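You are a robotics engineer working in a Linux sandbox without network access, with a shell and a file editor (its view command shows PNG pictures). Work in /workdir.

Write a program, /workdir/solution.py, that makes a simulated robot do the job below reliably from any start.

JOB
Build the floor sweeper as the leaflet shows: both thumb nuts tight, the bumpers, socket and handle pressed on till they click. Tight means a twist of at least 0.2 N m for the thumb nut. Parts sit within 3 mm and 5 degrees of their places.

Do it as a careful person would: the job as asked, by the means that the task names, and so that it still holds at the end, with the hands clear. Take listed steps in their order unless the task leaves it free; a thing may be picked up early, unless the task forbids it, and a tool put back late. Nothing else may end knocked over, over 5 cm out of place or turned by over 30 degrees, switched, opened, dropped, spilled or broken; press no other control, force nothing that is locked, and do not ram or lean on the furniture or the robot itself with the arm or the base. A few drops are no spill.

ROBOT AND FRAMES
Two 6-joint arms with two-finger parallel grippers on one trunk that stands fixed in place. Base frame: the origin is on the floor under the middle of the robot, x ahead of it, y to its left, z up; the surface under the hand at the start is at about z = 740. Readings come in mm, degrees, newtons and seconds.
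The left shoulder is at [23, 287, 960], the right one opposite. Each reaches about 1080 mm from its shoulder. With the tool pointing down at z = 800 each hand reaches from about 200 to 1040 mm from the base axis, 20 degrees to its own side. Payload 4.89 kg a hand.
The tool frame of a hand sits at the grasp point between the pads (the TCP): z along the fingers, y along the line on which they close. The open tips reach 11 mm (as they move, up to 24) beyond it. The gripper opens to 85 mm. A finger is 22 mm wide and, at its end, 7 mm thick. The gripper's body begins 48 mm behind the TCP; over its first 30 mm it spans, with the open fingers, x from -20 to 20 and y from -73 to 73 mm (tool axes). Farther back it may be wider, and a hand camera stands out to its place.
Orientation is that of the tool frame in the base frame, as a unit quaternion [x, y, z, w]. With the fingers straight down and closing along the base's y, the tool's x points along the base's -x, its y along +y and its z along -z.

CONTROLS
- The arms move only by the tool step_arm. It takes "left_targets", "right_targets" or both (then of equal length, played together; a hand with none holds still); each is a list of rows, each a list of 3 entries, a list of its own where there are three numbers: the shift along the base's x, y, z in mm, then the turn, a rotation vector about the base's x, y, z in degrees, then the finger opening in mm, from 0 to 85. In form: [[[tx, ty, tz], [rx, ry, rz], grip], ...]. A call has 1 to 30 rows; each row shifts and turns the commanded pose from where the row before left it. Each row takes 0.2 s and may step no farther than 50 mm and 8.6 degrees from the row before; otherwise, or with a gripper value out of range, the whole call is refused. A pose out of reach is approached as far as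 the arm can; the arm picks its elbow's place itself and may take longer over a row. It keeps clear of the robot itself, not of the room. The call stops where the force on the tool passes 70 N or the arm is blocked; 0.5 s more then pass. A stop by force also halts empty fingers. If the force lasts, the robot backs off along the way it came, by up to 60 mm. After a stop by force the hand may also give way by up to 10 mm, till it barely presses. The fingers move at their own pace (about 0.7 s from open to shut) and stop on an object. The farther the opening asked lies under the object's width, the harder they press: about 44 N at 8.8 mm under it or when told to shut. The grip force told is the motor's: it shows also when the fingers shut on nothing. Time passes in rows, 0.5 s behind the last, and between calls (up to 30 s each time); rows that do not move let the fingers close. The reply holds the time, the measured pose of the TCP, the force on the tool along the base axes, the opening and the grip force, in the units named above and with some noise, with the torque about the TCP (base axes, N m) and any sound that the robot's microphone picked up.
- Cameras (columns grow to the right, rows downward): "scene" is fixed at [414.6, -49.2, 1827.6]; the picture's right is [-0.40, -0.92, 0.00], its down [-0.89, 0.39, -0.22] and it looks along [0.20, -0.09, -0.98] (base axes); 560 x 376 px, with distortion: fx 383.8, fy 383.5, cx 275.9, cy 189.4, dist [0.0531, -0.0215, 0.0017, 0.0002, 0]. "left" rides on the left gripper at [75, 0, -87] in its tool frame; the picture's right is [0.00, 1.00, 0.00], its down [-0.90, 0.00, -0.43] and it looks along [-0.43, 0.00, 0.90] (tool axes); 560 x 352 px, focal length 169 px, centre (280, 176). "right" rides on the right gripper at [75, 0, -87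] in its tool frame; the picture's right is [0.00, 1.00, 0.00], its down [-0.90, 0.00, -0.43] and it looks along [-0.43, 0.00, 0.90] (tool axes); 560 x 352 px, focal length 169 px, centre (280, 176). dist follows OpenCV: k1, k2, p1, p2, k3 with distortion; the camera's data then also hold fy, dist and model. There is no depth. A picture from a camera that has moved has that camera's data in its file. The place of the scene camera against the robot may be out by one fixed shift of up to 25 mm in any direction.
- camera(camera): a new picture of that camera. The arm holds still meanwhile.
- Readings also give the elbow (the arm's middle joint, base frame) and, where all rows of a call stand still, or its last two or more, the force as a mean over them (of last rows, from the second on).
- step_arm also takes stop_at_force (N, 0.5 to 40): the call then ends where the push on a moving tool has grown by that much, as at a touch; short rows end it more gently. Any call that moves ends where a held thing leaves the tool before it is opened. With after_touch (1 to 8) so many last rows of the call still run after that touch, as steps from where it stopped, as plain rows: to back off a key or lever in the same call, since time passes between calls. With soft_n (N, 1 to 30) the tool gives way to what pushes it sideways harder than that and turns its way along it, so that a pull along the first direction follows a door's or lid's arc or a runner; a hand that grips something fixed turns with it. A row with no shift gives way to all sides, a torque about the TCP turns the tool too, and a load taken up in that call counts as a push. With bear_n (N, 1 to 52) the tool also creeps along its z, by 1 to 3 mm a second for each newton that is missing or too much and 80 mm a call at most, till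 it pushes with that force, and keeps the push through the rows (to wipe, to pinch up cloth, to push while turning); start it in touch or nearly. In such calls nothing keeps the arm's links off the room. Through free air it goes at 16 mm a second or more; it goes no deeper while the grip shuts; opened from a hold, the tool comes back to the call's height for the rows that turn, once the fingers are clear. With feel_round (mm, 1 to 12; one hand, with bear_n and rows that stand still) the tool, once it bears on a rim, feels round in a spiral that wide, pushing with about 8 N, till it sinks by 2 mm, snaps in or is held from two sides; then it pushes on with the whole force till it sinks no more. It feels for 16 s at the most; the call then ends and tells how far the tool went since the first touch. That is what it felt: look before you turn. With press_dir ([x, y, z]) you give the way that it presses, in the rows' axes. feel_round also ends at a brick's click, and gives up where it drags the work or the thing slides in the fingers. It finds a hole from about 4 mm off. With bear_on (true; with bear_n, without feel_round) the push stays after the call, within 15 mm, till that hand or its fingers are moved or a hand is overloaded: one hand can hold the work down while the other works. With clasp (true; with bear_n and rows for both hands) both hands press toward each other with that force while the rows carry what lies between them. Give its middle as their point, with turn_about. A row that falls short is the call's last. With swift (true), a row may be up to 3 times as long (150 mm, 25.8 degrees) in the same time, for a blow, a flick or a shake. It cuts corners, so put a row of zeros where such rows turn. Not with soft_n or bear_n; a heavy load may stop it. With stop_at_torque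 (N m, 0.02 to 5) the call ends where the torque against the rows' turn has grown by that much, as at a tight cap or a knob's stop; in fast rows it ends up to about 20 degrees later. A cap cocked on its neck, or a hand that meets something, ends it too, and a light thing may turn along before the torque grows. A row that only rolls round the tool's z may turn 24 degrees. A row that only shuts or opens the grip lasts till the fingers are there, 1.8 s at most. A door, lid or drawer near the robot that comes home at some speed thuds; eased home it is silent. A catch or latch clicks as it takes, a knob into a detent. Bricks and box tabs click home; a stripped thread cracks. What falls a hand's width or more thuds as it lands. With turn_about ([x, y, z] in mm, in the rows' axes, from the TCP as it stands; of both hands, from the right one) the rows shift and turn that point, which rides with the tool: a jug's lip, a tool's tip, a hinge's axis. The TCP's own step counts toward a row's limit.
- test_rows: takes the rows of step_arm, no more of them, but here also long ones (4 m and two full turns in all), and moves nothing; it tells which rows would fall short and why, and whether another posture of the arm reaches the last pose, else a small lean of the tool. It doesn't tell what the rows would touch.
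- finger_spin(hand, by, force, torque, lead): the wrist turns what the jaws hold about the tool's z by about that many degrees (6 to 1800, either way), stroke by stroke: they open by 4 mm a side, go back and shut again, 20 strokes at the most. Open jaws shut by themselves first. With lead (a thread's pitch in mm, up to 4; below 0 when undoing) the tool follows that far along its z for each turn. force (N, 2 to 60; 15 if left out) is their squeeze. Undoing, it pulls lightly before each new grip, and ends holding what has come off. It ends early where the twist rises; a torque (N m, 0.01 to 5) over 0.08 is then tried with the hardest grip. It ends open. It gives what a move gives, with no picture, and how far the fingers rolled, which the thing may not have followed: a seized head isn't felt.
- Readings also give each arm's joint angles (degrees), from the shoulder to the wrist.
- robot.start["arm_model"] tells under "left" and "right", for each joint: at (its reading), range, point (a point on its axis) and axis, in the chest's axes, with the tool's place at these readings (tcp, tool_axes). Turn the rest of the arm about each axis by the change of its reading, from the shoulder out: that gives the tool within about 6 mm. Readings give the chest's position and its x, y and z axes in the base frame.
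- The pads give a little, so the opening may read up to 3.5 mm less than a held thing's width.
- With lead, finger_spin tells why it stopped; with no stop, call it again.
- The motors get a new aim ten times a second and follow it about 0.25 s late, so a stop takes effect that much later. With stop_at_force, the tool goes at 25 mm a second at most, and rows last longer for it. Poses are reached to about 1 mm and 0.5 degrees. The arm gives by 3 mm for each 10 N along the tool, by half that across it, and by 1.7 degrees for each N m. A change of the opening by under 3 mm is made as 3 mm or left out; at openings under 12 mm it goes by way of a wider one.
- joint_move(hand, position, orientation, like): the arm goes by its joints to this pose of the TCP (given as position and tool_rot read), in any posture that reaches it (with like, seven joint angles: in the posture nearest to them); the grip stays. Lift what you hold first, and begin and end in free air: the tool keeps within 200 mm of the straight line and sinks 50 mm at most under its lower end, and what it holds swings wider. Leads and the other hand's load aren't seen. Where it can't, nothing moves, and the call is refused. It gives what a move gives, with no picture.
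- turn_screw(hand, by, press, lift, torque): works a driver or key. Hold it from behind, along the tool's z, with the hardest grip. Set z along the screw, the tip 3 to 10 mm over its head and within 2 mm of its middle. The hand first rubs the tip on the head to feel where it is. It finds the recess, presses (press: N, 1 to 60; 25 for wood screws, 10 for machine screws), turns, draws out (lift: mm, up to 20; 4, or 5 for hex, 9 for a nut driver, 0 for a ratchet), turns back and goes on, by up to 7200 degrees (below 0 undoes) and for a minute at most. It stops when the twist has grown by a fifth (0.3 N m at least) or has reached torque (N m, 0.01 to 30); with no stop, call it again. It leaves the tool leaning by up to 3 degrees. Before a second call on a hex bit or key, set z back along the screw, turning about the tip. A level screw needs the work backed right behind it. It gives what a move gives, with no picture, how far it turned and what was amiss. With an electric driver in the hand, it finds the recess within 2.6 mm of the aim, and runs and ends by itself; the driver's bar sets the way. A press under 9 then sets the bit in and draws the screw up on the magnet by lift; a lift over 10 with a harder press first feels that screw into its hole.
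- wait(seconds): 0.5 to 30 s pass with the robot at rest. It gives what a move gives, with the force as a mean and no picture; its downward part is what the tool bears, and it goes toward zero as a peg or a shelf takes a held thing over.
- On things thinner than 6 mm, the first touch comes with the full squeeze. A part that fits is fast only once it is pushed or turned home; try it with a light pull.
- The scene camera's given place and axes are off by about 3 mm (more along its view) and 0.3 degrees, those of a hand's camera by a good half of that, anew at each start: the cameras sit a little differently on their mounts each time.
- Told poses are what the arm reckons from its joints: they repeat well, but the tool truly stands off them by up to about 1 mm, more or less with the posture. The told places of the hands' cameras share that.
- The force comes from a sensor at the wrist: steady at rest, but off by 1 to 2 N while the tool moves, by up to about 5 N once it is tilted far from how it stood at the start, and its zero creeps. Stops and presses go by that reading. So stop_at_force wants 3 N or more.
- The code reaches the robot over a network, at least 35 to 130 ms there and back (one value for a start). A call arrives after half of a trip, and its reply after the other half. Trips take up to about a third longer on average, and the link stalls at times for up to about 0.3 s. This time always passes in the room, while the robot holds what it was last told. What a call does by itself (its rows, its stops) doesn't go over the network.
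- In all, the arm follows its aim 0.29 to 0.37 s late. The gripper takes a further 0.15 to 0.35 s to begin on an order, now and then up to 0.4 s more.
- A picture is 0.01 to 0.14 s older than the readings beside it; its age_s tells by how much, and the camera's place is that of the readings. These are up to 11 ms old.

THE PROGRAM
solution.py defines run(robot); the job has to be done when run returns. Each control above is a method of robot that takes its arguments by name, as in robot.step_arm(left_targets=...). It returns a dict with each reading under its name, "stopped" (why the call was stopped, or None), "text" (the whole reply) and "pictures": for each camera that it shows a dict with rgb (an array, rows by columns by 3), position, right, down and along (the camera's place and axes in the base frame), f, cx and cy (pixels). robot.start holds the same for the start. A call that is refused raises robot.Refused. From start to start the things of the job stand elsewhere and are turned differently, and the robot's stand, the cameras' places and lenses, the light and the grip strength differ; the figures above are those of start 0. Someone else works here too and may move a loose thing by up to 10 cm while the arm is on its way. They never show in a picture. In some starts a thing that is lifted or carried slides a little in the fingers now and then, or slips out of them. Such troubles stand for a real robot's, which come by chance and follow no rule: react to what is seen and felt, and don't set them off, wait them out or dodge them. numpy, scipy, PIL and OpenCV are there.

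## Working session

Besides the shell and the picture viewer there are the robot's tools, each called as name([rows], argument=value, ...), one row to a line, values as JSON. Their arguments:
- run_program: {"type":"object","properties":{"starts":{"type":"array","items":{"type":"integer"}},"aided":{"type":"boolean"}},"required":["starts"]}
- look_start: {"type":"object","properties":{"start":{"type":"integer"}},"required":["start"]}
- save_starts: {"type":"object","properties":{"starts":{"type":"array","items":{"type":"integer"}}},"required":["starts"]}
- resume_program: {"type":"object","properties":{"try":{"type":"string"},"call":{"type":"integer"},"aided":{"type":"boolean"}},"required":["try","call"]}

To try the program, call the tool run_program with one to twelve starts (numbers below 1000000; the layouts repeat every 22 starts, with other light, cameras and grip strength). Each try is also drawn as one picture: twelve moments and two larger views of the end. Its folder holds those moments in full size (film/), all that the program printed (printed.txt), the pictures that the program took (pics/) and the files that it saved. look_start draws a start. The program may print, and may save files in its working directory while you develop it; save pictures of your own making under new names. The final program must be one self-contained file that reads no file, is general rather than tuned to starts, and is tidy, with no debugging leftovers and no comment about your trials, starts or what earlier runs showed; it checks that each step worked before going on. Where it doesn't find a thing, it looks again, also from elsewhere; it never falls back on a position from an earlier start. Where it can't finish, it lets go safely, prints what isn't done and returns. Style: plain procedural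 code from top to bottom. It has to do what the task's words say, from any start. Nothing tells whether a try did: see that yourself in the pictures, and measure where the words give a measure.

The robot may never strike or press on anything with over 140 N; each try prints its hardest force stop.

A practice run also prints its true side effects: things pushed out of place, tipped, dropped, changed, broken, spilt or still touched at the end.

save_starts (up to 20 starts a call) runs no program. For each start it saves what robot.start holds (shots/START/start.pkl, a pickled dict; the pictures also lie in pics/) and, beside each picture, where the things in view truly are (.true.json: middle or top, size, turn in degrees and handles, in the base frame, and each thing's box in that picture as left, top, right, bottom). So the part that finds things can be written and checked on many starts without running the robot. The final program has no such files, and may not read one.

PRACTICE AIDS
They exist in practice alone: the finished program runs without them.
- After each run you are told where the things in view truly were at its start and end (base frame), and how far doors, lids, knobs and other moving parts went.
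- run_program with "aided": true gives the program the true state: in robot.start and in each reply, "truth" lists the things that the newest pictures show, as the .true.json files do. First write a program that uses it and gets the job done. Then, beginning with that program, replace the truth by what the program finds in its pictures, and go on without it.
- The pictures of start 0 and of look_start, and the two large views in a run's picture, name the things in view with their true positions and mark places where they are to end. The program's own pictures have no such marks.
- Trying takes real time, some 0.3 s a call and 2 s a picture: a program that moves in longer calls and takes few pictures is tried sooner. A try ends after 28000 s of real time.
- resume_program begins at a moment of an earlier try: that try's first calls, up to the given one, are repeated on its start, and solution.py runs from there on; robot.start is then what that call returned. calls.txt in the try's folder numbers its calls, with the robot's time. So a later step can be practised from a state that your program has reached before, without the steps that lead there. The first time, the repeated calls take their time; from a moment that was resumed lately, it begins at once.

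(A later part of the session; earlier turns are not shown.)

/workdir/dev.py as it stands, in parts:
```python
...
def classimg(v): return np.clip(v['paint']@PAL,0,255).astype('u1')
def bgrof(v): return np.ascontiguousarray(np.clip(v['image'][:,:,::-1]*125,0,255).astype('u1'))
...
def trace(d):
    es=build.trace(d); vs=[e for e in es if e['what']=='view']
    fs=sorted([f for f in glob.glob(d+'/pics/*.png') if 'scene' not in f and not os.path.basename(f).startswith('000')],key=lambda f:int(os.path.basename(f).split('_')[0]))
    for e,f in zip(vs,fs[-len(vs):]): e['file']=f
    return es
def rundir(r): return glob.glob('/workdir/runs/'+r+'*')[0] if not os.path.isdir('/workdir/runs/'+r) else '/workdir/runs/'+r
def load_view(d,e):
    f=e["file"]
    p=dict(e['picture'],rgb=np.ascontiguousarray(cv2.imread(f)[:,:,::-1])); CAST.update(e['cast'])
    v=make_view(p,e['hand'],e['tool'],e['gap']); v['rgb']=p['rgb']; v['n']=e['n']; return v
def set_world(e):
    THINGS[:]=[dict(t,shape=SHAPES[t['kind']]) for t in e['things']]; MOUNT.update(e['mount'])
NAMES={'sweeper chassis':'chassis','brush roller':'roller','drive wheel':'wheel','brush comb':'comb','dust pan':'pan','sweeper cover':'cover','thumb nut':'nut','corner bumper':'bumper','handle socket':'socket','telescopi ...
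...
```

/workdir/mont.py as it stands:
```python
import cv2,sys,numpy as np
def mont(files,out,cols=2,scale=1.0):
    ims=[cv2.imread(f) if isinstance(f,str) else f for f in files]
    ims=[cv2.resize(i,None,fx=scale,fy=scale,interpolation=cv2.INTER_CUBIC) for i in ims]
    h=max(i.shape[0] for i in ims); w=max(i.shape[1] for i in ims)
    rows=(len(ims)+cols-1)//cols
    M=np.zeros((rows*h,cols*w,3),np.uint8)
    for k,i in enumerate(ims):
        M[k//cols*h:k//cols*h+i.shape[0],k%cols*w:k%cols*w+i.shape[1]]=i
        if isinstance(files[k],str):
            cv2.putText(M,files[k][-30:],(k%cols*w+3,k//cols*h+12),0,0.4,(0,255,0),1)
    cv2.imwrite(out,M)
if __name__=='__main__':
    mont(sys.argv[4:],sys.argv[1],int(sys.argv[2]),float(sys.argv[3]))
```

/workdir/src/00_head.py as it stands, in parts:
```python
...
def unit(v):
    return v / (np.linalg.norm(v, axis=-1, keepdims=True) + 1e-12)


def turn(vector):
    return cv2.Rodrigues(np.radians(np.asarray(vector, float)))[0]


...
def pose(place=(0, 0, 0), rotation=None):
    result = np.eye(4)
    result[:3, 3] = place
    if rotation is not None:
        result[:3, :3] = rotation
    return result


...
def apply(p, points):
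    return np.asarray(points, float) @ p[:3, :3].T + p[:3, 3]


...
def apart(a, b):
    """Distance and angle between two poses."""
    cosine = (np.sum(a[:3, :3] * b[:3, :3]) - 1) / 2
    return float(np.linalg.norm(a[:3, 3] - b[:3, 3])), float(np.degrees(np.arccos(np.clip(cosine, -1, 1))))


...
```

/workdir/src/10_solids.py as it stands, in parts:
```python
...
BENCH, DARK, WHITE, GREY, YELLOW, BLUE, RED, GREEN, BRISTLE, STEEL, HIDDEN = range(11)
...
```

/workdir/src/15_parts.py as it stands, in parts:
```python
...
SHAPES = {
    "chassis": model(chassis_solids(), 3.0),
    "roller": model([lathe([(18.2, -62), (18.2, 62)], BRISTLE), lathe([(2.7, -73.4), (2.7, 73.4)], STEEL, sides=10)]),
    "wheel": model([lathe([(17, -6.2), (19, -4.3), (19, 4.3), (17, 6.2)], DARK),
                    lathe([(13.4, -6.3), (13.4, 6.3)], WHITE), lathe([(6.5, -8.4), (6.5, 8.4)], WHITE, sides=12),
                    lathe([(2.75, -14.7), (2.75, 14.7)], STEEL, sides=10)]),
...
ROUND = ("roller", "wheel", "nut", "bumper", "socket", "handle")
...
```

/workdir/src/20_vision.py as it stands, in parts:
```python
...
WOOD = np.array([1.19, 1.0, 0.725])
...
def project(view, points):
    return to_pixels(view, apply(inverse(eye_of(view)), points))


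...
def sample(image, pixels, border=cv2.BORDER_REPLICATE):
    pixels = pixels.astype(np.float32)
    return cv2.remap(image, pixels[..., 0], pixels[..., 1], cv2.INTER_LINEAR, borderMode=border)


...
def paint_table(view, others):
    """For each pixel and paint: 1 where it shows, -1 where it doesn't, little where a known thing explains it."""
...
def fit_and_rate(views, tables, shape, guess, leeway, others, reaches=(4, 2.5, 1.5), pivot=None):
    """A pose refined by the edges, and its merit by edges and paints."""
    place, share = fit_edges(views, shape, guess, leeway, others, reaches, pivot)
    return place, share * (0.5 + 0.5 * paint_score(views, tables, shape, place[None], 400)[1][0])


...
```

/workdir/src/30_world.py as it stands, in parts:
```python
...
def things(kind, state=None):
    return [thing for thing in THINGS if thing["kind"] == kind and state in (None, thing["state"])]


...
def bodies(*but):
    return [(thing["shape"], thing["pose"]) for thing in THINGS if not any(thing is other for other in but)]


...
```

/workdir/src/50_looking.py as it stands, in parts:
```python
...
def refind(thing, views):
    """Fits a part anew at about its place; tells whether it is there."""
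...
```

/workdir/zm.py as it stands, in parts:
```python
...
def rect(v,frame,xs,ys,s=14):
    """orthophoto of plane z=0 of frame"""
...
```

View /workdir/v/a.png

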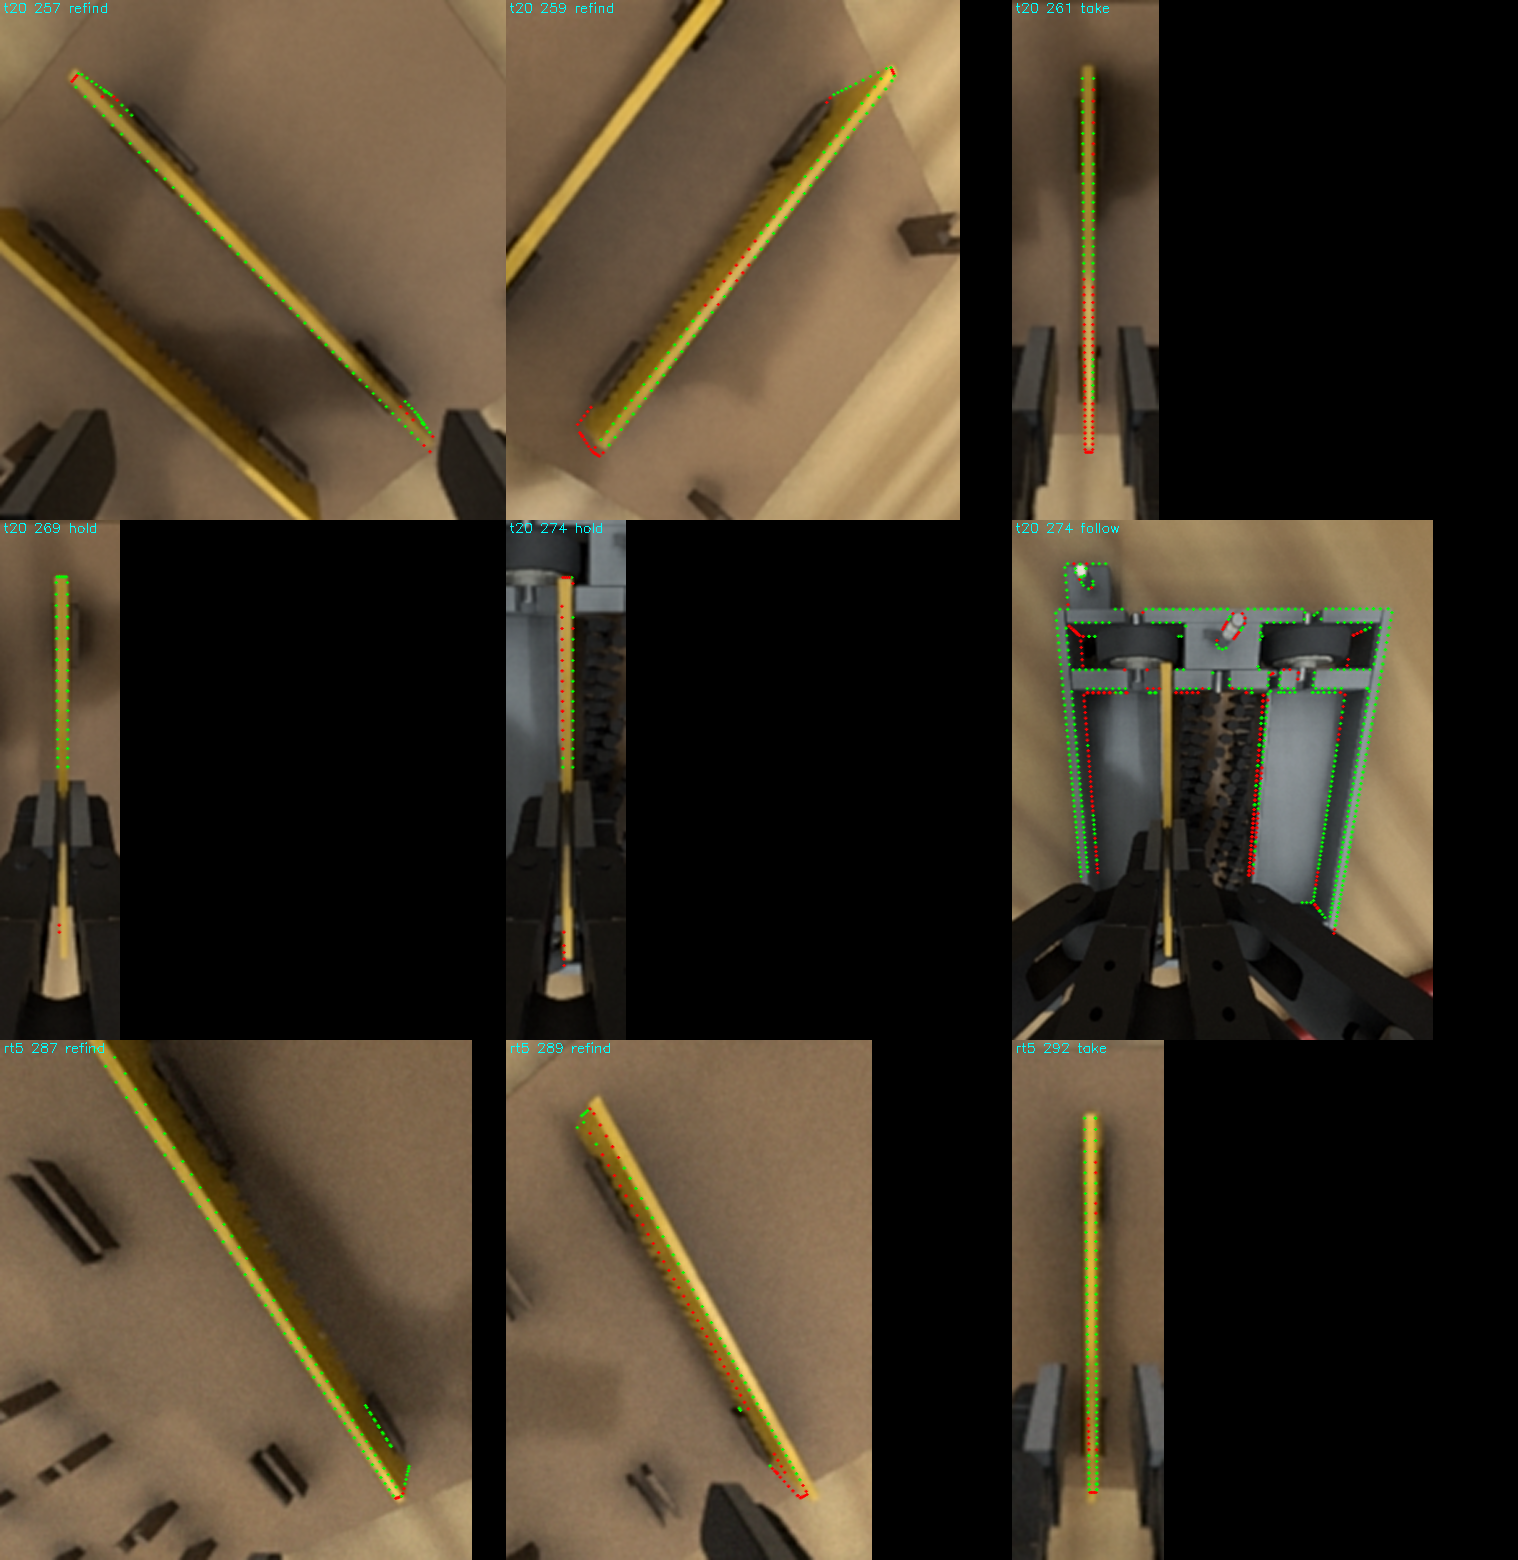

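```bash
cd /workdir && cat zm.py; for s in 19 12; do echo == $s; ./lg 010_start$s | grep -A200 -m1 'refind comb' | grep -e 'comb' -e 'cover' -e 'follow' | head -42; done
```

```text
from dev import *
def rect(v,frame,xs,ys,s=14):
    """orthophoto of plane z=0 of frame"""
    X_,Y_=np.meshgrid(np.arange(xs[0],xs[1],1/s),np.arange(ys[1],ys[0],-1/s))
    px=project(v,apply(frame,np.dstack([X_,Y_,0*X_]))).astype('f')
    im=cv2.remap((np.clip(v['image'][...,::-1]/2,0,1)**.7*255).astype('u1'),px[...,0],px[...,1],cv2.INTER_CUBIC)
    for x in range(int(np.ceil(xs[0]/5))*5,xs[1],5):
        u=int((x-xs[0])*s); cv2.line(im,(u,0),(u,6),(0,255,0)); 
        if x%10==0: cv2.putText(im,str(x),(u-8,18),0,.4,(0,255,0))
        for y in range(int(np.ceil(ys[0]/5))*5,ys[1],5): cv2.circle(im,(u,int((ys[1]-y)*s)),1,(0,255,0),-1)
    for y in range(int(np.ceil(ys[0]/5))*5,ys[1],5): cv2.putText(im,str(y),(0,int((ys[1]-y)*s)+4),0,.4,(0,255,0))
    return im
if __name__=='__main__':
    ims=[]
    for r in('009_start2','009_start4'):
        d=rundir(r); es=trace(d); V={e['n']:e for e in es if e['what']=='view'}; c=[]
        for e in es:
            if e['what']=='fit' and e['kind']=='chassis' and e['tag']=='follow' and e['n']<245 and len(e['views'])==1:
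                set_world(e); v=load_view(d,V[e['n']])
                for sx in(1,-1):
                    for sy in(1,-1):
                        p=apply(e['place'],(sx*70,sy*25,26)); l=apply(inverse(e['place']),eye_of(v)[:3,3])-(sx*70,sy*25,26)
                        if best_views([v],p,1): c.append((np.linalg.norm(l)+abs(l[1])*2+abs(l[0]),v,e['place']@pose((0,0,26.6),np.diag([sx,sy,1.])),l))
        for _,v,f,l in sorted(c,key=lambda a:a[0])[:2]: ims.append(rect(v,f,(57,83),(15,47))); print(l)
    top=np.hstack(ims); ims=[]
    for r in('009_start2','009_start4'):
        d=rundir(r); es=trace(d); V={e['n']:e for e in es if e['what']=='view'}; c=[]
        f=[e for e in es if e['what']=='fit' and e['kind']=='comb' and e['tag']=='refind'][0]; set_world(f)
        for n,e in V.items():
            if n<=f['n']:
                v=load_view(d,e); l=apply(inverse(f['place']),eye_of(v)[:3,3])
                if all(best_views([v],apply(f['place'],(x,0,0)),1) for x in(-70,0,70)): c.append((l@l/abs(l[1]),v,l))
        for _,v,l in sorted(c,key=lambda a:a[0])[:1]: ims.append(cv2.resize(rect(v,f['place']@pose(rotation=turn(X*90)),(-80,80),(-17,17),9),(top.shape[1],306))); print(l)
    cv2.imwrite('v/a.png',np.vstack([top]+ims))
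== 19
[241 575s] refind comb [ 571.02 -193.13 760.8 ] [0. 0. 1.] (0.69) moved 3.29
[243 579s] take comb [ 0.22 -0.04 -0.01 -0.01 0.04 0.02] 0.11
[243 579s] TROUBLE comb the comb is not where it was
[247 584s] refind comb [ 618.98 -198.27 753.82] [0.05 0.01 1. ] (0.55 0.57 0.14) moved 7.62
[249 588s] take comb [-1.14 0.15 0.03 -0.05 -0.19 -0.28] 0.12
[249 588s] TROUBLE comb the comb is not where it was
[253 597s] refind comb [ 570.87 -192.83 761.71] [0.01 0. 1. ] (0.52 0.73 0.27) moved 0.97
[255 602s] take comb [-0.09 -0.08 -0.01 -0.01 -0.01 -0.01] 0.25
[263 612s] hold comb [ -0.32 -0.01 2.08 -0. -12.15 -0.02] 0.34 (0.36 0.73 0.80) True
[265 617s] hold comb [ 0.16 0.01 0.05 -0. 0.04 0. ] 0.72 (0.70) False
[265 617s] follow chassis [-0.38 0.44 -0.22 -0. 0. 0.07] 0.79
[268 620s] hold comb [-0.43 0. 0. -0. -0.28 0. ] 0.53 (0.71) False
[268 620s] follow chassis [ 0.11 0.1 0.37 -0. -0. 0.03] 0.73
[274 628s] lowered comb 0 [ 1.87 0.89 9. 0.38 -0.27 0.16] 8.00 [-0.1 0.1 -0.1]
[280 638s] SEATED? comb 1.52
[280 638s] STATE comb
[284 645s] refind comb [ 617.89 -198.13 760.74] [-0.01 0.01 1. ] (0.51 0.76 0.12) moved 7.01
[286 651s] take comb [-0.05 -0.12 0.05 -0.07 0. 0.02] 0.50
[294 661s] hold comb [-0.01 0.01 0. 0. -0.05 0. ] 0.43 (0.43 0.49 0.63) True
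[297 672s] hold comb [ -0.04 0.79 8.74 0.23 -17.27 0.04] 0.13 (0.13 0.23 0.39) False
[297 672s] follow chassis [ 0.05 -0.17 0.13 -0. 0. 0. ] 0.80
[300 676s] hold comb [-0.01 0.03 0.13 0. -0.18 0. ] 0.11 (0.13) False
[300 676s] follow chassis [-0.01 0.25 -0.02 0. -0. -0.09] 0.82
[306 684s] lowered comb 0 [-0.86 -0.05 8.68 -0.16 -0.28 0.18] 8.00 [ 0.1 -0.7 0.2]
[312 693s] SEATED? comb -0.19
[312 693s] STATE comb
[331 732s] follow chassis [ 0.14 -0.77 -0.09 0. 0. 0.03] 0.82
[334 735s] follow chassis [-0.25 0.24 -0.01 -0. -0. -0.05] 0.84
[361 788s] follow chassis [ 0.31 0.01 0.1 0. -0. 0.03] 0.80
[364 791s] follow chassis [ 0.29 0.1 -0.12 -0. -0. 0. ] 0.85
[378 813s] refind cover [595.68 314.13 739.26] [-0.02 -0.01 1. ] (0.67) moved 1.94
[380 816s] take cover [-0.71 1.88 1.14 -0.6 0.09 -0.49] 0.82
[388 826s] hold cover [-0.34 -0.43 -0.66 1. -0.19 0.04] 0.53 (0.80) True
[390 831s] hold cover [ 0.21 0.12 0.32 0.03 -0.13 -0.08] 0.70 (0.73) False
[390 831s] follow chassis [-0.15 -0.06 -0.03 0. 0. -0.02] 0.74
[393 835s] hold cover [ 0.18 0.15 0.52 -0.06 0.22 0.04] 0.72 (0.75) False
[393 835s] follow chassis [ 0. 0. 0. -0. 0. -0.] 0.00
[397 841s] lowered cover 0 [ 1.4 0.18 7.56 -0.15 -0.77 0.11] 0.00 [0.8 0.5 2.2]
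[399 842s] hold cover [ 1.21 -0.13 0.07 0.37 3.43 -0.33] 0.40 (0.80) True
[399 842s] follow chassis [ 0. 0. 0. -0. 0. -0.] 0.00
[403 849s] lowered cover 1 [ 0.57 0.15 7.31 0.08 -0.92 0.1 ] 0.00 [1.2 0.2 2.8]
[405 850s] hold cover [ 0.99 -0.1 0.05 0.09 3.55 -0.8 ] 0.30 (0.74) True
== 12
[346 771s] refind comb [ 548.55 -333.68 762.35] [-0.03 -0. 1. ] (0.47 0.61 0.08) moved 4.51
[348 776s] take comb [-0.01 -0.01 0.02 0.03 -0. 0.01] 0.52
[356 787s] hold comb [-0.04 0. -0.05 0. -0.03 0. ] 0.58 (0.58) True
[358 792s] hold comb [-0.01 0. -0.05 0. 0.05 0. ] 0.23 (0.23 0.19 0.32) False
[358 792s] follow chassis [ 0.68 -1. -0.52 -0. -0. -0.09] 0.74
[361 797s] hold comb [ 0.04 0. -0.02 0. 0.19 0. ] 0.23 (0.23) False
[361 797s] follow chassis [-0.28 -0.23 0.23 0. 0. -0. ] 0.75
[367 806s] lowered comb 0 [-1.25 0.04 7.6 -0.23 -0.04 0.15] 8.00 [ 1.3 -0.3 0.4]
[373 815s] SEATED? comb -0.23
[373 815s] STATE comb
[377 824s] refind comb [ 595.44 -331.46 760.85] [-0.01 0. 1. ] (0.50 0.73 0.22) moved 3.14
[379 831s] take comb [ 0.08 -0.08 0.05 -0.06 0.01 0.03] 0.51
[387 841s] hold comb [ 0.41 0.05 1.17 0.01 -17.94 -0.01] 0.34 (0.42 0.70 0.52) True
[389 848s] hold comb [ 0.22 -0.01 -0.05 0. 0.34 -0. ] 0.29 (0.33 0.26 0.50) False
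[389 848s] follow chassis [ 0.06 0.17 -0.33 0. -0. -0.02] 0.79
[392 852s] hold comb [ 0.17 -0.01 0.04 0. 0.09 -0. ] 0.28 (0.32) False
[392 852s] follow chassis [-0.14 -0.28 0.05 -0. 0. -0.01] 0.72
[397 860s] lowered comb 0 [-0.65 0.75 13.03 -0.19 3.74 -0.3 ] 10.00 [-2.2 0.1 3.2]
[399 861s] hold comb [-0.1 -0.01 0.01 0. -0.09 -0. ] 0.37 (0.38) False
[399 861s] follow chassis [ 0.41 -0.06 0.25 0. -0. -0.17] 0.75
[405 870s] lowered comb 1 [-1.79 0.49 8.97 -0.07 0.72 0.1 ] 10.00 [-2.4 0.7 2.9]
[411 880s] SEATED? comb 1.30
[411 880s] STATE comb
[429 918s] follow chassis [-0.32 0.62 -0.04 -0. 0. 0.03] 0.79
[432 922s] follow chassis [ 0.19 -0.04 -0.23 -0. -0. -0. ] 0.77
[458 972s] follow chassis [-0.55 0.05 0.25 -0. 0. 0.06] 0.77
[461 976s] follow chassis [0.34 0.04 0.19 0. 0. 0.07] 0.84
[467 983s] follow chassis [ 0.1 -0.15 0.05 0. 0. -0.01] 0.82
[488 1016s] follow chassis [-0.05 -0.09 -0.04 0. -0. -0.05] 0.77
[491 1020s] follow chassis [ 0.01 0.12 -0.01 -0. 0. 0.05] 0.81
[505 1046s] refind cover [499.26 186.67 735.62] [ 0.1 -0. 0.99] (0.12 0.04) moved 7.84
[533 1113s] refind cover [494.59 183.97 740.9 ] [ 0. -0. 1.] (0.84) moved 1.99
[535 1119s] take cover [-0.73 0.22 0.16 -0.01 0.09 -0.05] 0.91
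[543 1129s] hold cover [-0.05 -0.09 -0.27 0.03 -0.15 -0.06] 0.90 (0.91) True
[545 1134s] hold cover [-0.04 -0.28 0.39 0.14 0.2 0.14] 0.81 (0.86) False
[545 1134s] follow chassis [-0.17 0.09 0.01 0. -0. -0.12] 0.69
[548 1139s] hold cover [ 0.39 -0.14 0.41 0.05 0.07 0.1 ] 0.86 (0.91) False
[548 1139s] follow chassis [-0. -0.27 0. 0. -0. 0.12] 0.81
[551 1145s] lowered cover 0 [ 0.84 -0.27 6.44 0.06 0.08 0.37] 0.00 [0.8 0.1 2. ]
[553 1146s] hold cover [ 1.29 -0.12 -0.13 0.03 3.14 0.09] 0.43 (0.91) True
[553 1146s] follow chassis [-0.06 -0.09 0. -0. -0. -0.02] 0.54
[557 1153s] lowered cover 1 [-0.12 -0.19 6.67 -0.22 0.07 -0.06] 0.00 [0.5 0.6 1.2]
```

```bash
cd /workdir && cat > t8.py <<'EOF'
from zm import *
ims=[]
for r,n in (('010_start19',331),('010_start19',361),('010_start19',390),('010_start12',429),('010_start12',488),('010_start12',545)):
    d=rundir(r); es=trace(d); V={e['n']:e for e in es if e['what']=='view'}
    e=[e for e in es if e['what']=='fit' and e['n']==n and e['tag']=='follow'][0]; set_world(e)
    ims.append(rect(load_view(d,V[n]),e['place']@pose((0,0,38)),(-110,110),(-80,80),3))
mont(ims,'v/a.png',3)
EOF
python3 t8.py
```

```text
(no output)
```

View /workdir/v/a.png

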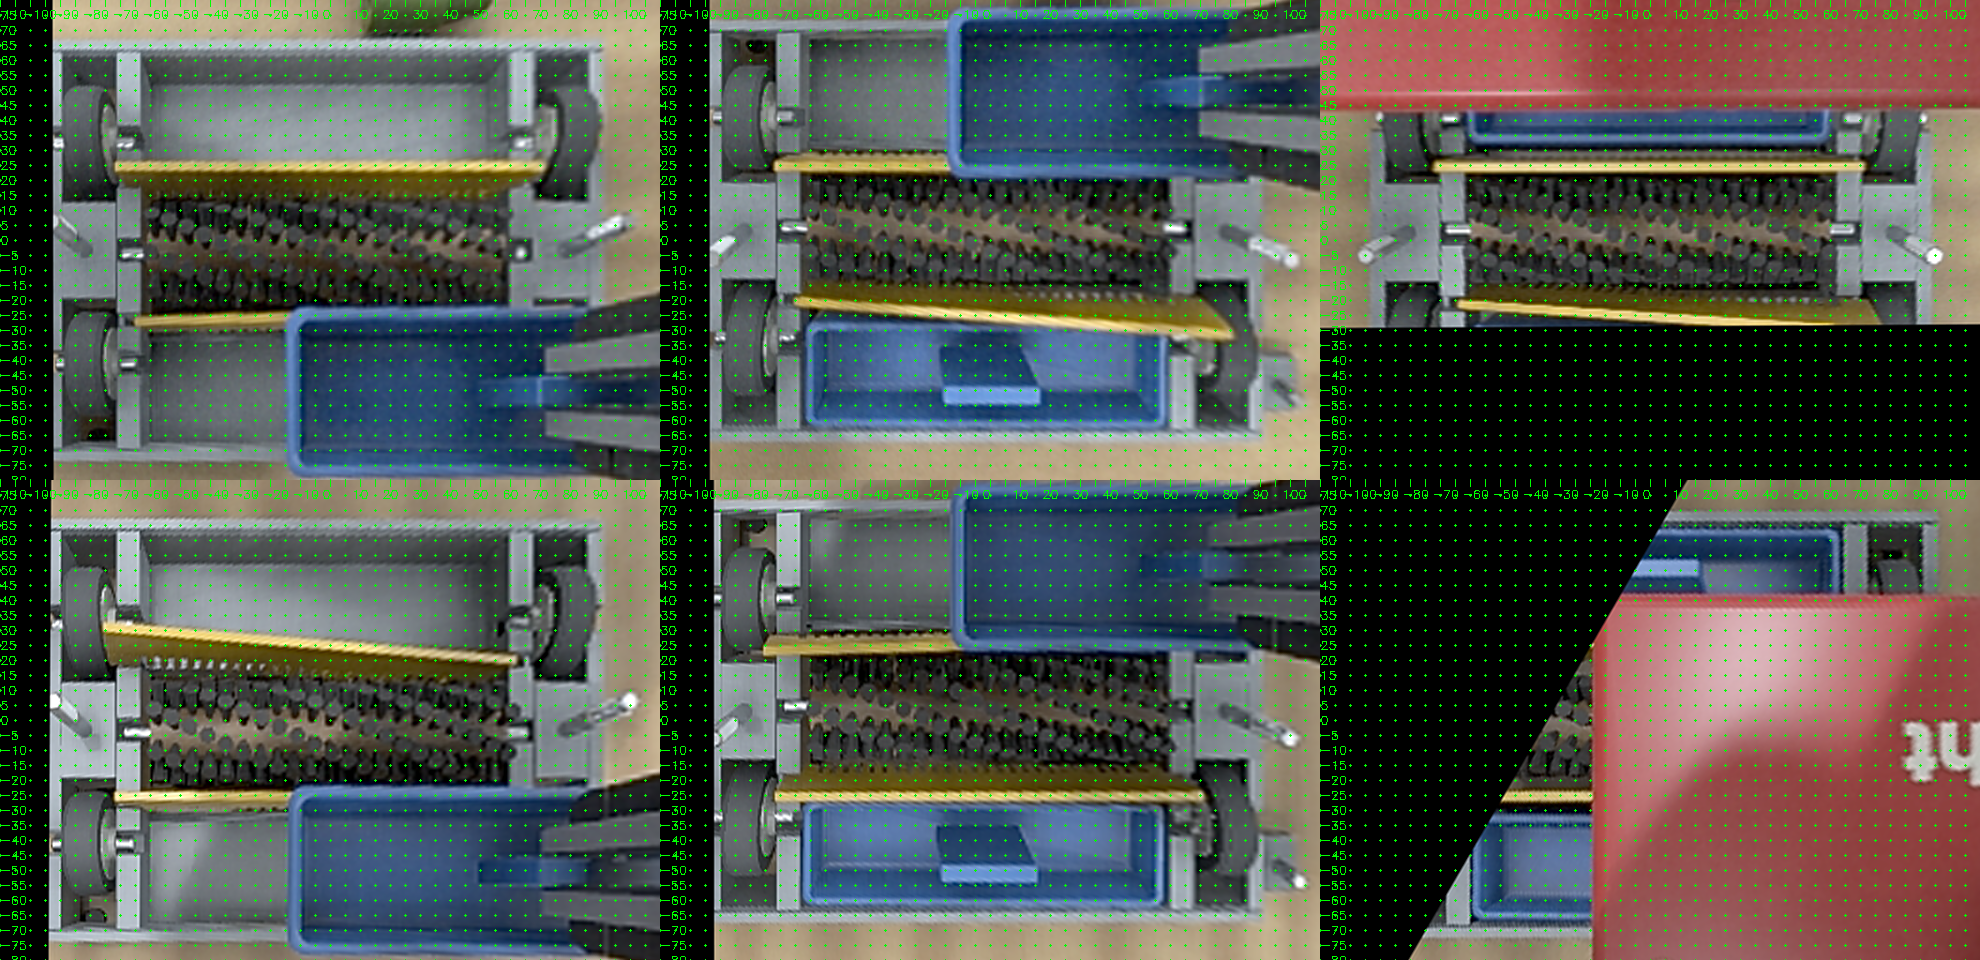

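```bash
cd /workdir && cat ed.py; cat > t9.py <<'EOF'
"""t9.py kinds [runs-glob] : redo refind + take fits offline, compare with truth"""
from dev import *
import multiprocessing as mp
def log(*a): pass
import dev; dev.log=log
kinds=sys.argv[1].split(','); pat=sys.argv[2:] or ['009_*','010_*']
def err(kind,place,truth):
    sh=SHAPES[kind]; m=apply(place,sh['middle'])
    ts=[t for t in truth or [] if NAMES.get(t['name'])==kind]
    if not ts: return 'no truth'
    t=min(ts,key=lambda t:np.linalg.norm(m-t['centre']))
    d=(m-t['centre']); ax=place[:3,2] if kind in ROUND else place[:3,0]
    u=unit(ax*[1,1,0]); tilt=np.degrees(np.arccos(abs(place[2,2])))
    return '%5.1f %5.1f %5.1f tilt %4.1f/%d'%(d@u,d@np.cross(Z,u),d[2],tilt,t['tilt'])
def one(d):
    out=[]; es=trace(d); V={e['n']:e for e in es if e['what']=='view'}; F=[e for e in es if e['what']=='fit']
    for i,e in enumerate(F):
        if e['tag']=='refind' and e['kind'] in kinds:
            set_world(e); kind=e['kind']; views=[load_view(d,V[k]) for k in e['views']]
            th=min(things(kind),key=lambda t:apart(t['pose'],e['place'])[0]); got=[]
            dev.log=lambda *a: got.append(a)
            t0=time.time(); ok=refind(th,views); t0=time.time()-t0
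            truth=V[e['views'][-1]]['truth']
            s='%s %d %s %s | %s | %s %.1fs'%(os.path.basename(d),e['n'],kind,'ok' if ok else 'NO',err(kind,th['pose'],truth),np.round(got[-1][4],2),t0)
            if i+1<len(F) and F[i+1]['tag']=='take':
                v=load_view(d,V[F[i+1]['n']]); p,m=last_look(th,v,[]) if 'last_look' in globals() else fit_and_rate([v],[paint_table(v,[])],th['shape'],th['pose'],(.7,.7,.4,.6,.6,.6),bodies(th),(3,2,1.5))
                s+=' | take %s m %.2f'%(err(kind,p,truth),m)
            out.append(s)
    return out
if __name__=='__main__':
    with mp.Pool(2) as P:
        for o in P.imap(one,[d for p in pat for d in sorted(glob.glob('runs/'+p))]):
            for s in o: print(s)
EOF
python3 t9.py roller,comb
```

```text
import glob
def sub(a,b,n=1):
    hits=[(p,open(p).read()) for p in sorted(glob.glob('/workdir/src/*.py'))]; hits=[(p,s) for p,s in hits if a in s]
    assert sum(s.count(a) for p,s in hits)==n or (n==0 and hits),(a,[(p,s.count(a)) for p,s in hits])
    for p,s in hits: open(p,'w').write(s.replace(a,b))
def fn(text,after=None):
    """replace (or insert after a named function) top-level functions"""
    import ast
    for node in ast.parse(text).body:
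        lines=text.split('\n'); new=lines[min([node.lineno]+[d.lineno for d in node.decorator_list])-1:node.end_lineno]
        for name,replace in ((node.name,True),(after,False)):
            done=False
            for p in sorted(glob.glob('/workdir/src/*.py')):
                s=open(p).read(); L=s.split('\n')
                for m in ast.parse(s).body:
                    if isinstance(m,ast.FunctionDef) and m.name==name:
                        a=min([m.lineno]+[d.lineno for d in m.decorator_list])-1
                        L[a:m.end_lineno]=new if replace else L[a:m.end_lineno]+['','']+new
                        open(p,'w').write('\n'.join(L)); done=True; break
                if done: break
            if done: break
        assert done,node.name
        after=node.name
def rm(*names):
    import ast
    for name in names:
        for p in sorted(glob.glob('/workdir/src/*.py')):
            s=open(p).read(); L=s.split('\n')
            for m in ast.parse(s).body:
                if isinstance(m,ast.FunctionDef) and m.name==name:
                    del L[min([m.lineno]+[d.lineno for d in m.decorator_list])-1:m.end_lineno+2]; open(p,'w').write('\n'.join(L))
009_start0 53 roller ok |   0.2  -0.3   0.6 tilt 89.8/71 | [0.54 0.54] 0.6s | take  -0.3  -0.2   0.4 tilt 89.6/71 m 0.56
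009_start0 280 comb ok |  -0.6   0.6  -4.9 tilt  4.4/0 | [0.56 0.6  0.18] 1.0s | take  -0.4  -0.5  -4.9 tilt  4.3/0 m 0.28
009_start0 329 comb ok |   0.7  -0.6  -0.8 tilt  2.9/0 | [0.49 0.55 0.18] 0.8s | take   0.7   0.1  -0.8 tilt  2.8/0 m 0.34
009_start0 369 comb ok |   0.0  -0.9   0.3 tilt  9.8/10 | [0.57 0.57 0.25] 1.0s
009_start0 373 comb ok |  -2.6   3.2  -4.4 tilt 16.1/10 | [0.38 0.3  0.1 ] 1.0s
009_start2 55 roller ok |   0.3  -0.4   1.5 tilt 89.6/0 | [0.57 0.58] 0.6s | take  -0.2  -0.9   1.5 tilt 89.8/0 m 0.65
009_start2 238 comb ok |  -1.9  -0.0  -1.0 tilt  0.6/0 | [0.57 0.68 0.01] 0.9s | take  -1.8  -0.0  -1.0 tilt  0.6/0 m 0.34
009_start2 265 comb ok |   1.8  -0.6  -0.9 tilt  2.1/0 | [0.6] 0.2s | take   1.7  -0.2  -0.9 tilt  2.1/0 m 0.48
009_start2 307 comb ok |  -1.2  -0.9  -1.3 tilt 49.4/50 | [0.73] 0.2s | take  -1.2  -1.0  -1.2 tilt 49.3/50 m 0.38
009_start2 366 comb ok |  -1.0  -0.8  -2.4 tilt 36.7/44 | [0.65] 0.2s | take  -0.8  -0.4  -2.3 tilt 36.7/44 m 0.11
009_start4 53 roller ok |   0.0   1.3  -1.1 tilt 89.9/0 | [0.56 0.58] 0.6s | take   0.5   1.3  -1.0 tilt 89.9/0 m 0.64
009_start4 297 comb ok |   0.5   1.0  -0.8 tilt  0.4/0 | [0.55 0.76 0.2 ] 0.9s | take   0.5   1.6  -0.8 tilt  0.5/0 m 0.16
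009_start4 331 comb ok |   0.4   0.8  -5.9 tilt  5.8/0 | [0.38 0.51 0.17] 0.9s | take   0.3   2.0  -6.0 tilt  5.5/0 m 0.15
009_start4 338 comb ok |  -0.9  -0.1  -0.5 tilt 19.4/20 | [0.7] 0.2s | take  -1.0   0.2  -0.4 tilt 19.4/20 m 0.34
010_start12 55 roller ok |  -6.8  -0.1   0.2 tilt 89.9/0 | [0.52 0.46] 0.5s | take  -6.8  -0.2   0.0 tilt 89.8/0 m 0.45
010_start12 346 comb ok |  -0.3   0.5   1.5 tilt  1.8/0 | [0.39 0.64 0.06] 0.9s | take  -0.3   0.6   1.5 tilt  1.8/0 m 0.43
010_start12 377 comb ok |   0.4   0.4   0.3 tilt  1.0/0 | [0.4  0.76 0.08] 0.8s | take   0.5   0.6   0.3 tilt  1.0/0 m 0.54
010_start19 53 roller ok |  -0.2   0.0   0.1 tilt 85.4/5 | [0.66] 0.2s | take   0.0   0.6   0.2 tilt 85.5/5 m 0.62
010_start19 241 comb ok |  -0.2   0.8  -0.2 tilt  3.6/0 | [0.6] 0.2s | take  -0.1   0.7  -0.2 tilt  3.7/0 m 0.15
010_start19 247 comb ok |   0.2   0.9  -6.9 tilt  3.4/0 | [0.53 0.6  0.16] 0.9s | take   0.1  -0.1  -6.8 tilt  3.3/0 m 0.12
010_start19 253 comb ok |   0.1   0.1   0.6 tilt  0.5/0 | [0.65] 0.2s | take   0.0   0.2   0.6 tilt  0.5/0 m 0.14
010_start19 284 comb ok |   0.1  -0.6  -0.3 tilt  1.8/0 | [0.6  0.58 0.14] 0.9s | take   0.3  -0.6  -0.3 tilt  1.8/0 m 0.56
010_start2 54 roller ok |   0.4  -0.3   0.6 tilt 89.8/0 | [0.33 0.58] 0.5s | take  -0.0  -0.2   0.8 tilt 89.9/0 m 0.67
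010_start20 53 roller ok |   0.1  -0.3   0.2 tilt 90.0/0 | [0.57 0.59] 0.5s | take  -0.6  -0.4   0.2 tilt 90.0/0 m 0.60
010_start20 259 comb ok |  -0.2  -0.7   0.8 tilt  0.8/0 | [0.6  0.6  0.14] 1.0s | take   0.2  -0.3   0.8 tilt  0.8/0 m 0.21
010_start20 289 comb ok |  -0.4   0.8   0.7 tilt  2.4/0 | [0.43 0.71 0.16] 0.9s | take  -0.4   0.9   0.7 tilt  2.4/0 m 0.20
010_start20 295 comb ok |   0.8  -0.5   0.1 tilt  0.9/0 | [0.65] 0.2s | take   0.8  -0.4   0.1 tilt  0.9/0 m 0.22
010_start20 328 comb ok |  -0.9  -0.3   1.4 tilt 10.2/10 | [0.3  0.37 0.11] 1.0s
010_start5 53 roller ok |  -0.7   0.1   0.5 tilt 90.0/0 | [0.18 0.64] 0.5s | take  -0.6  -0.2   0.4 tilt 90.0/0 m 0.64
010_start5 253 comb ok |  -0.4   0.2  -0.2 tilt  0.1/0 | [0.6  0.75 0.13] 0.8s | take  -0.4   0.3  -0.2 tilt  0.1/0 m 0.18
010_start5 260 comb ok |  -4.9   1.5  -8.9 tilt  6.1/0 | [0.47 0.52 0.07] 0.8s | take  -4.9   1.8  -8.9 tilt  6.2/0 m 0.13
010_start5 289 comb ok |  -1.1   0.4  -4.9 tilt  6.2/0 | [0.65] 0.2s | take  -1.0  -1.4  -4.9 tilt  5.9/0 m 0.47
010_start5 324 comb ok |   0.3  -0.0  -0.0 tilt  4.8/5 | [0.57 0.59 0.23] 1.1s | take   0.5   0.0  -0.0 tilt  4.9/5 m 0.34
010_start5 333 comb NO |  -0.3  -0.0  -0.0 tilt  4.8/5 | [0.11 0.18 0.07] 0.9s
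010_start8 54 roller ok |  -2.9  -0.3   0.9 tilt 89.4/0 | [0.61] 0.2s | take  -2.6   0.0   1.1 tilt 89.5/0 m 0.52
010_start8 275 comb ok |   0.3  -0.2  -0.1 tilt  0.6/0 | [0.79] 0.2s | take   0.1  -0.4  -0.1 tilt  0.5/0 m 0.54
010_start8 306 comb ok |   0.2  -0.2  -3.8 tilt  3.1/0 | [0.66] 0.2s | take   0.2  -0.5  -3.8 tilt  2.9/0 m 0.33
```

```bash
cd /workdir && cat > t10.py <<'EOF'
from dev import *
ims=[]
for r,ns in (('010_start19',(243,247)),('010_start20',(259,261)),('010_start5',(255,260)),('009_start4',(331,))):
    d=rundir(r); es=trace(d); V={e['n']:e for e in es if e['what']=='view'}
    for n in ns:
        v=load_view(d,V[n]); set_world(V[n])
        red, green, blue = cv2.split(cv2.GaussianBlur(v['image'], (0, 0), 0.6)); total=red+green+blue
        a, b = (red - green) / (total + 0.15), ((red + green) / 2 - blue) / (total + 0.15)
        if n in (243,259,260,331): ims+= [bgrof(v),classimg(v),cv2.applyColorMap(np.clip(b/0.4*255,0,255).astype('u1'),cv2.COLORMAP_JET)]
        for t in V[n]['truth']:
            if t['name']=='brush comb' and t['tilt']==0:
                p=pose(t['centre'],turn(Z*t['yaw'])); xs=np.linspace(-68,68,9)
                px=project(v,apply(p,np.array([[[x,y,13] for y in np.arange(-1.5,1.6,.5)] for x in xs])))
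                k=sample(total,px).argmax(1); print(r,n,sample(b,px)[np.arange(9),k],sample(a,px)[np.arange(9),k].mean().round(2),(sample(total,px).max(1)/WOOD.sum()).round(1)[::2],np.percentile(b[v['paint'][...,BENCH]>.5],[50,99]))
mont(ims,'v/a.png',3)
EOF
python3 t10.py
```

```text
010_start19 243 [0.17 0.18 0.18 0.18 0.18 0.25 0.25 0.23 0.27] 0.07 [1.2 1.2 1.3 1.  0.9] [0.12 0.18]
010_start19 243 [0.07 0.2  0.21 0.22 0.23 0.22 0.25 0.25 0.25] 0.07 [0.2 1.2 1.2 1.1 1.1] [0.12 0.18]
010_start19 247 [0.21 0.24 0.23 0.18 0.18 0.19 0.22 0.26 0.25] 0.08 [1.3 1.2 1.4 1.3 1. ] [0.12 0.18]
010_start19 247 [0.25 0.25 0.25 0.24 0.24 0.26 0.27 0.27 0.28] 0.08 [1.  1.2 1.3 1.2 1.3] [0.12 0.18]
010_start20 259 [0.24 0.26 0.24 0.21 0.2  0.22 0.23 0.25 0.27] 0.08 [1.1 1.2 1.3 1.3 1.4] [0.12 0.19]
010_start20 259 [0.27 0.28 0.26 0.22 0.23 0.25 0.26 0.11 0.12] 0.08 [1.  1.2 1.3 1.2 0.8] [0.12 0.19]
010_start20 261 [0.2  0.21 0.21 0.2  0.2  0.25 0.27 0.28 0.29] 0.08 [1.2 1.2 1.2 0.9 0.9] [0.12 0.17]
010_start20 261 [0.08 0.21 0.22 0.23 0.24 0.23 0.25 0.24 0.24] 0.07 [0.2 1.1 1.2 1.1 1.1] [0.12 0.17]
010_start5 255 [0.19 0.2  0.2  0.2  0.19 0.25 0.26 0.26 0.24] 0.08 [1.3 1.1 1.1 0.9 0.8] [0.12 0.17]
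010_start5 255 [0.06 0.22 0.22 0.23 0.23 0.22 0.24 0.25 0.25] 0.07 [0.2 1.2 1.2 1.2 1.2] [0.12 0.17]
010_start5 260 [0.2  0.22 0.21 0.23 0.26 0.28 0.29 0.27 0.25] 0.08 [1.4 1.4 1.2 1.3 1.4] [0.12 0.18]
010_start5 260 [0.14 0.13 0.07 0.24 0.24 0.25 0.24 0.25 0.24] 0.07 [0.2 0.5 1.3 1.3 1.3] [0.12 0.18]
009_start4 331 [0.21 0.19 0.16 0.17 0.18 0.23 0.25 0.26 0.23] 0.07 [1.4 1.7 1.5 1.3 1.4] [0.11 0.18]
```

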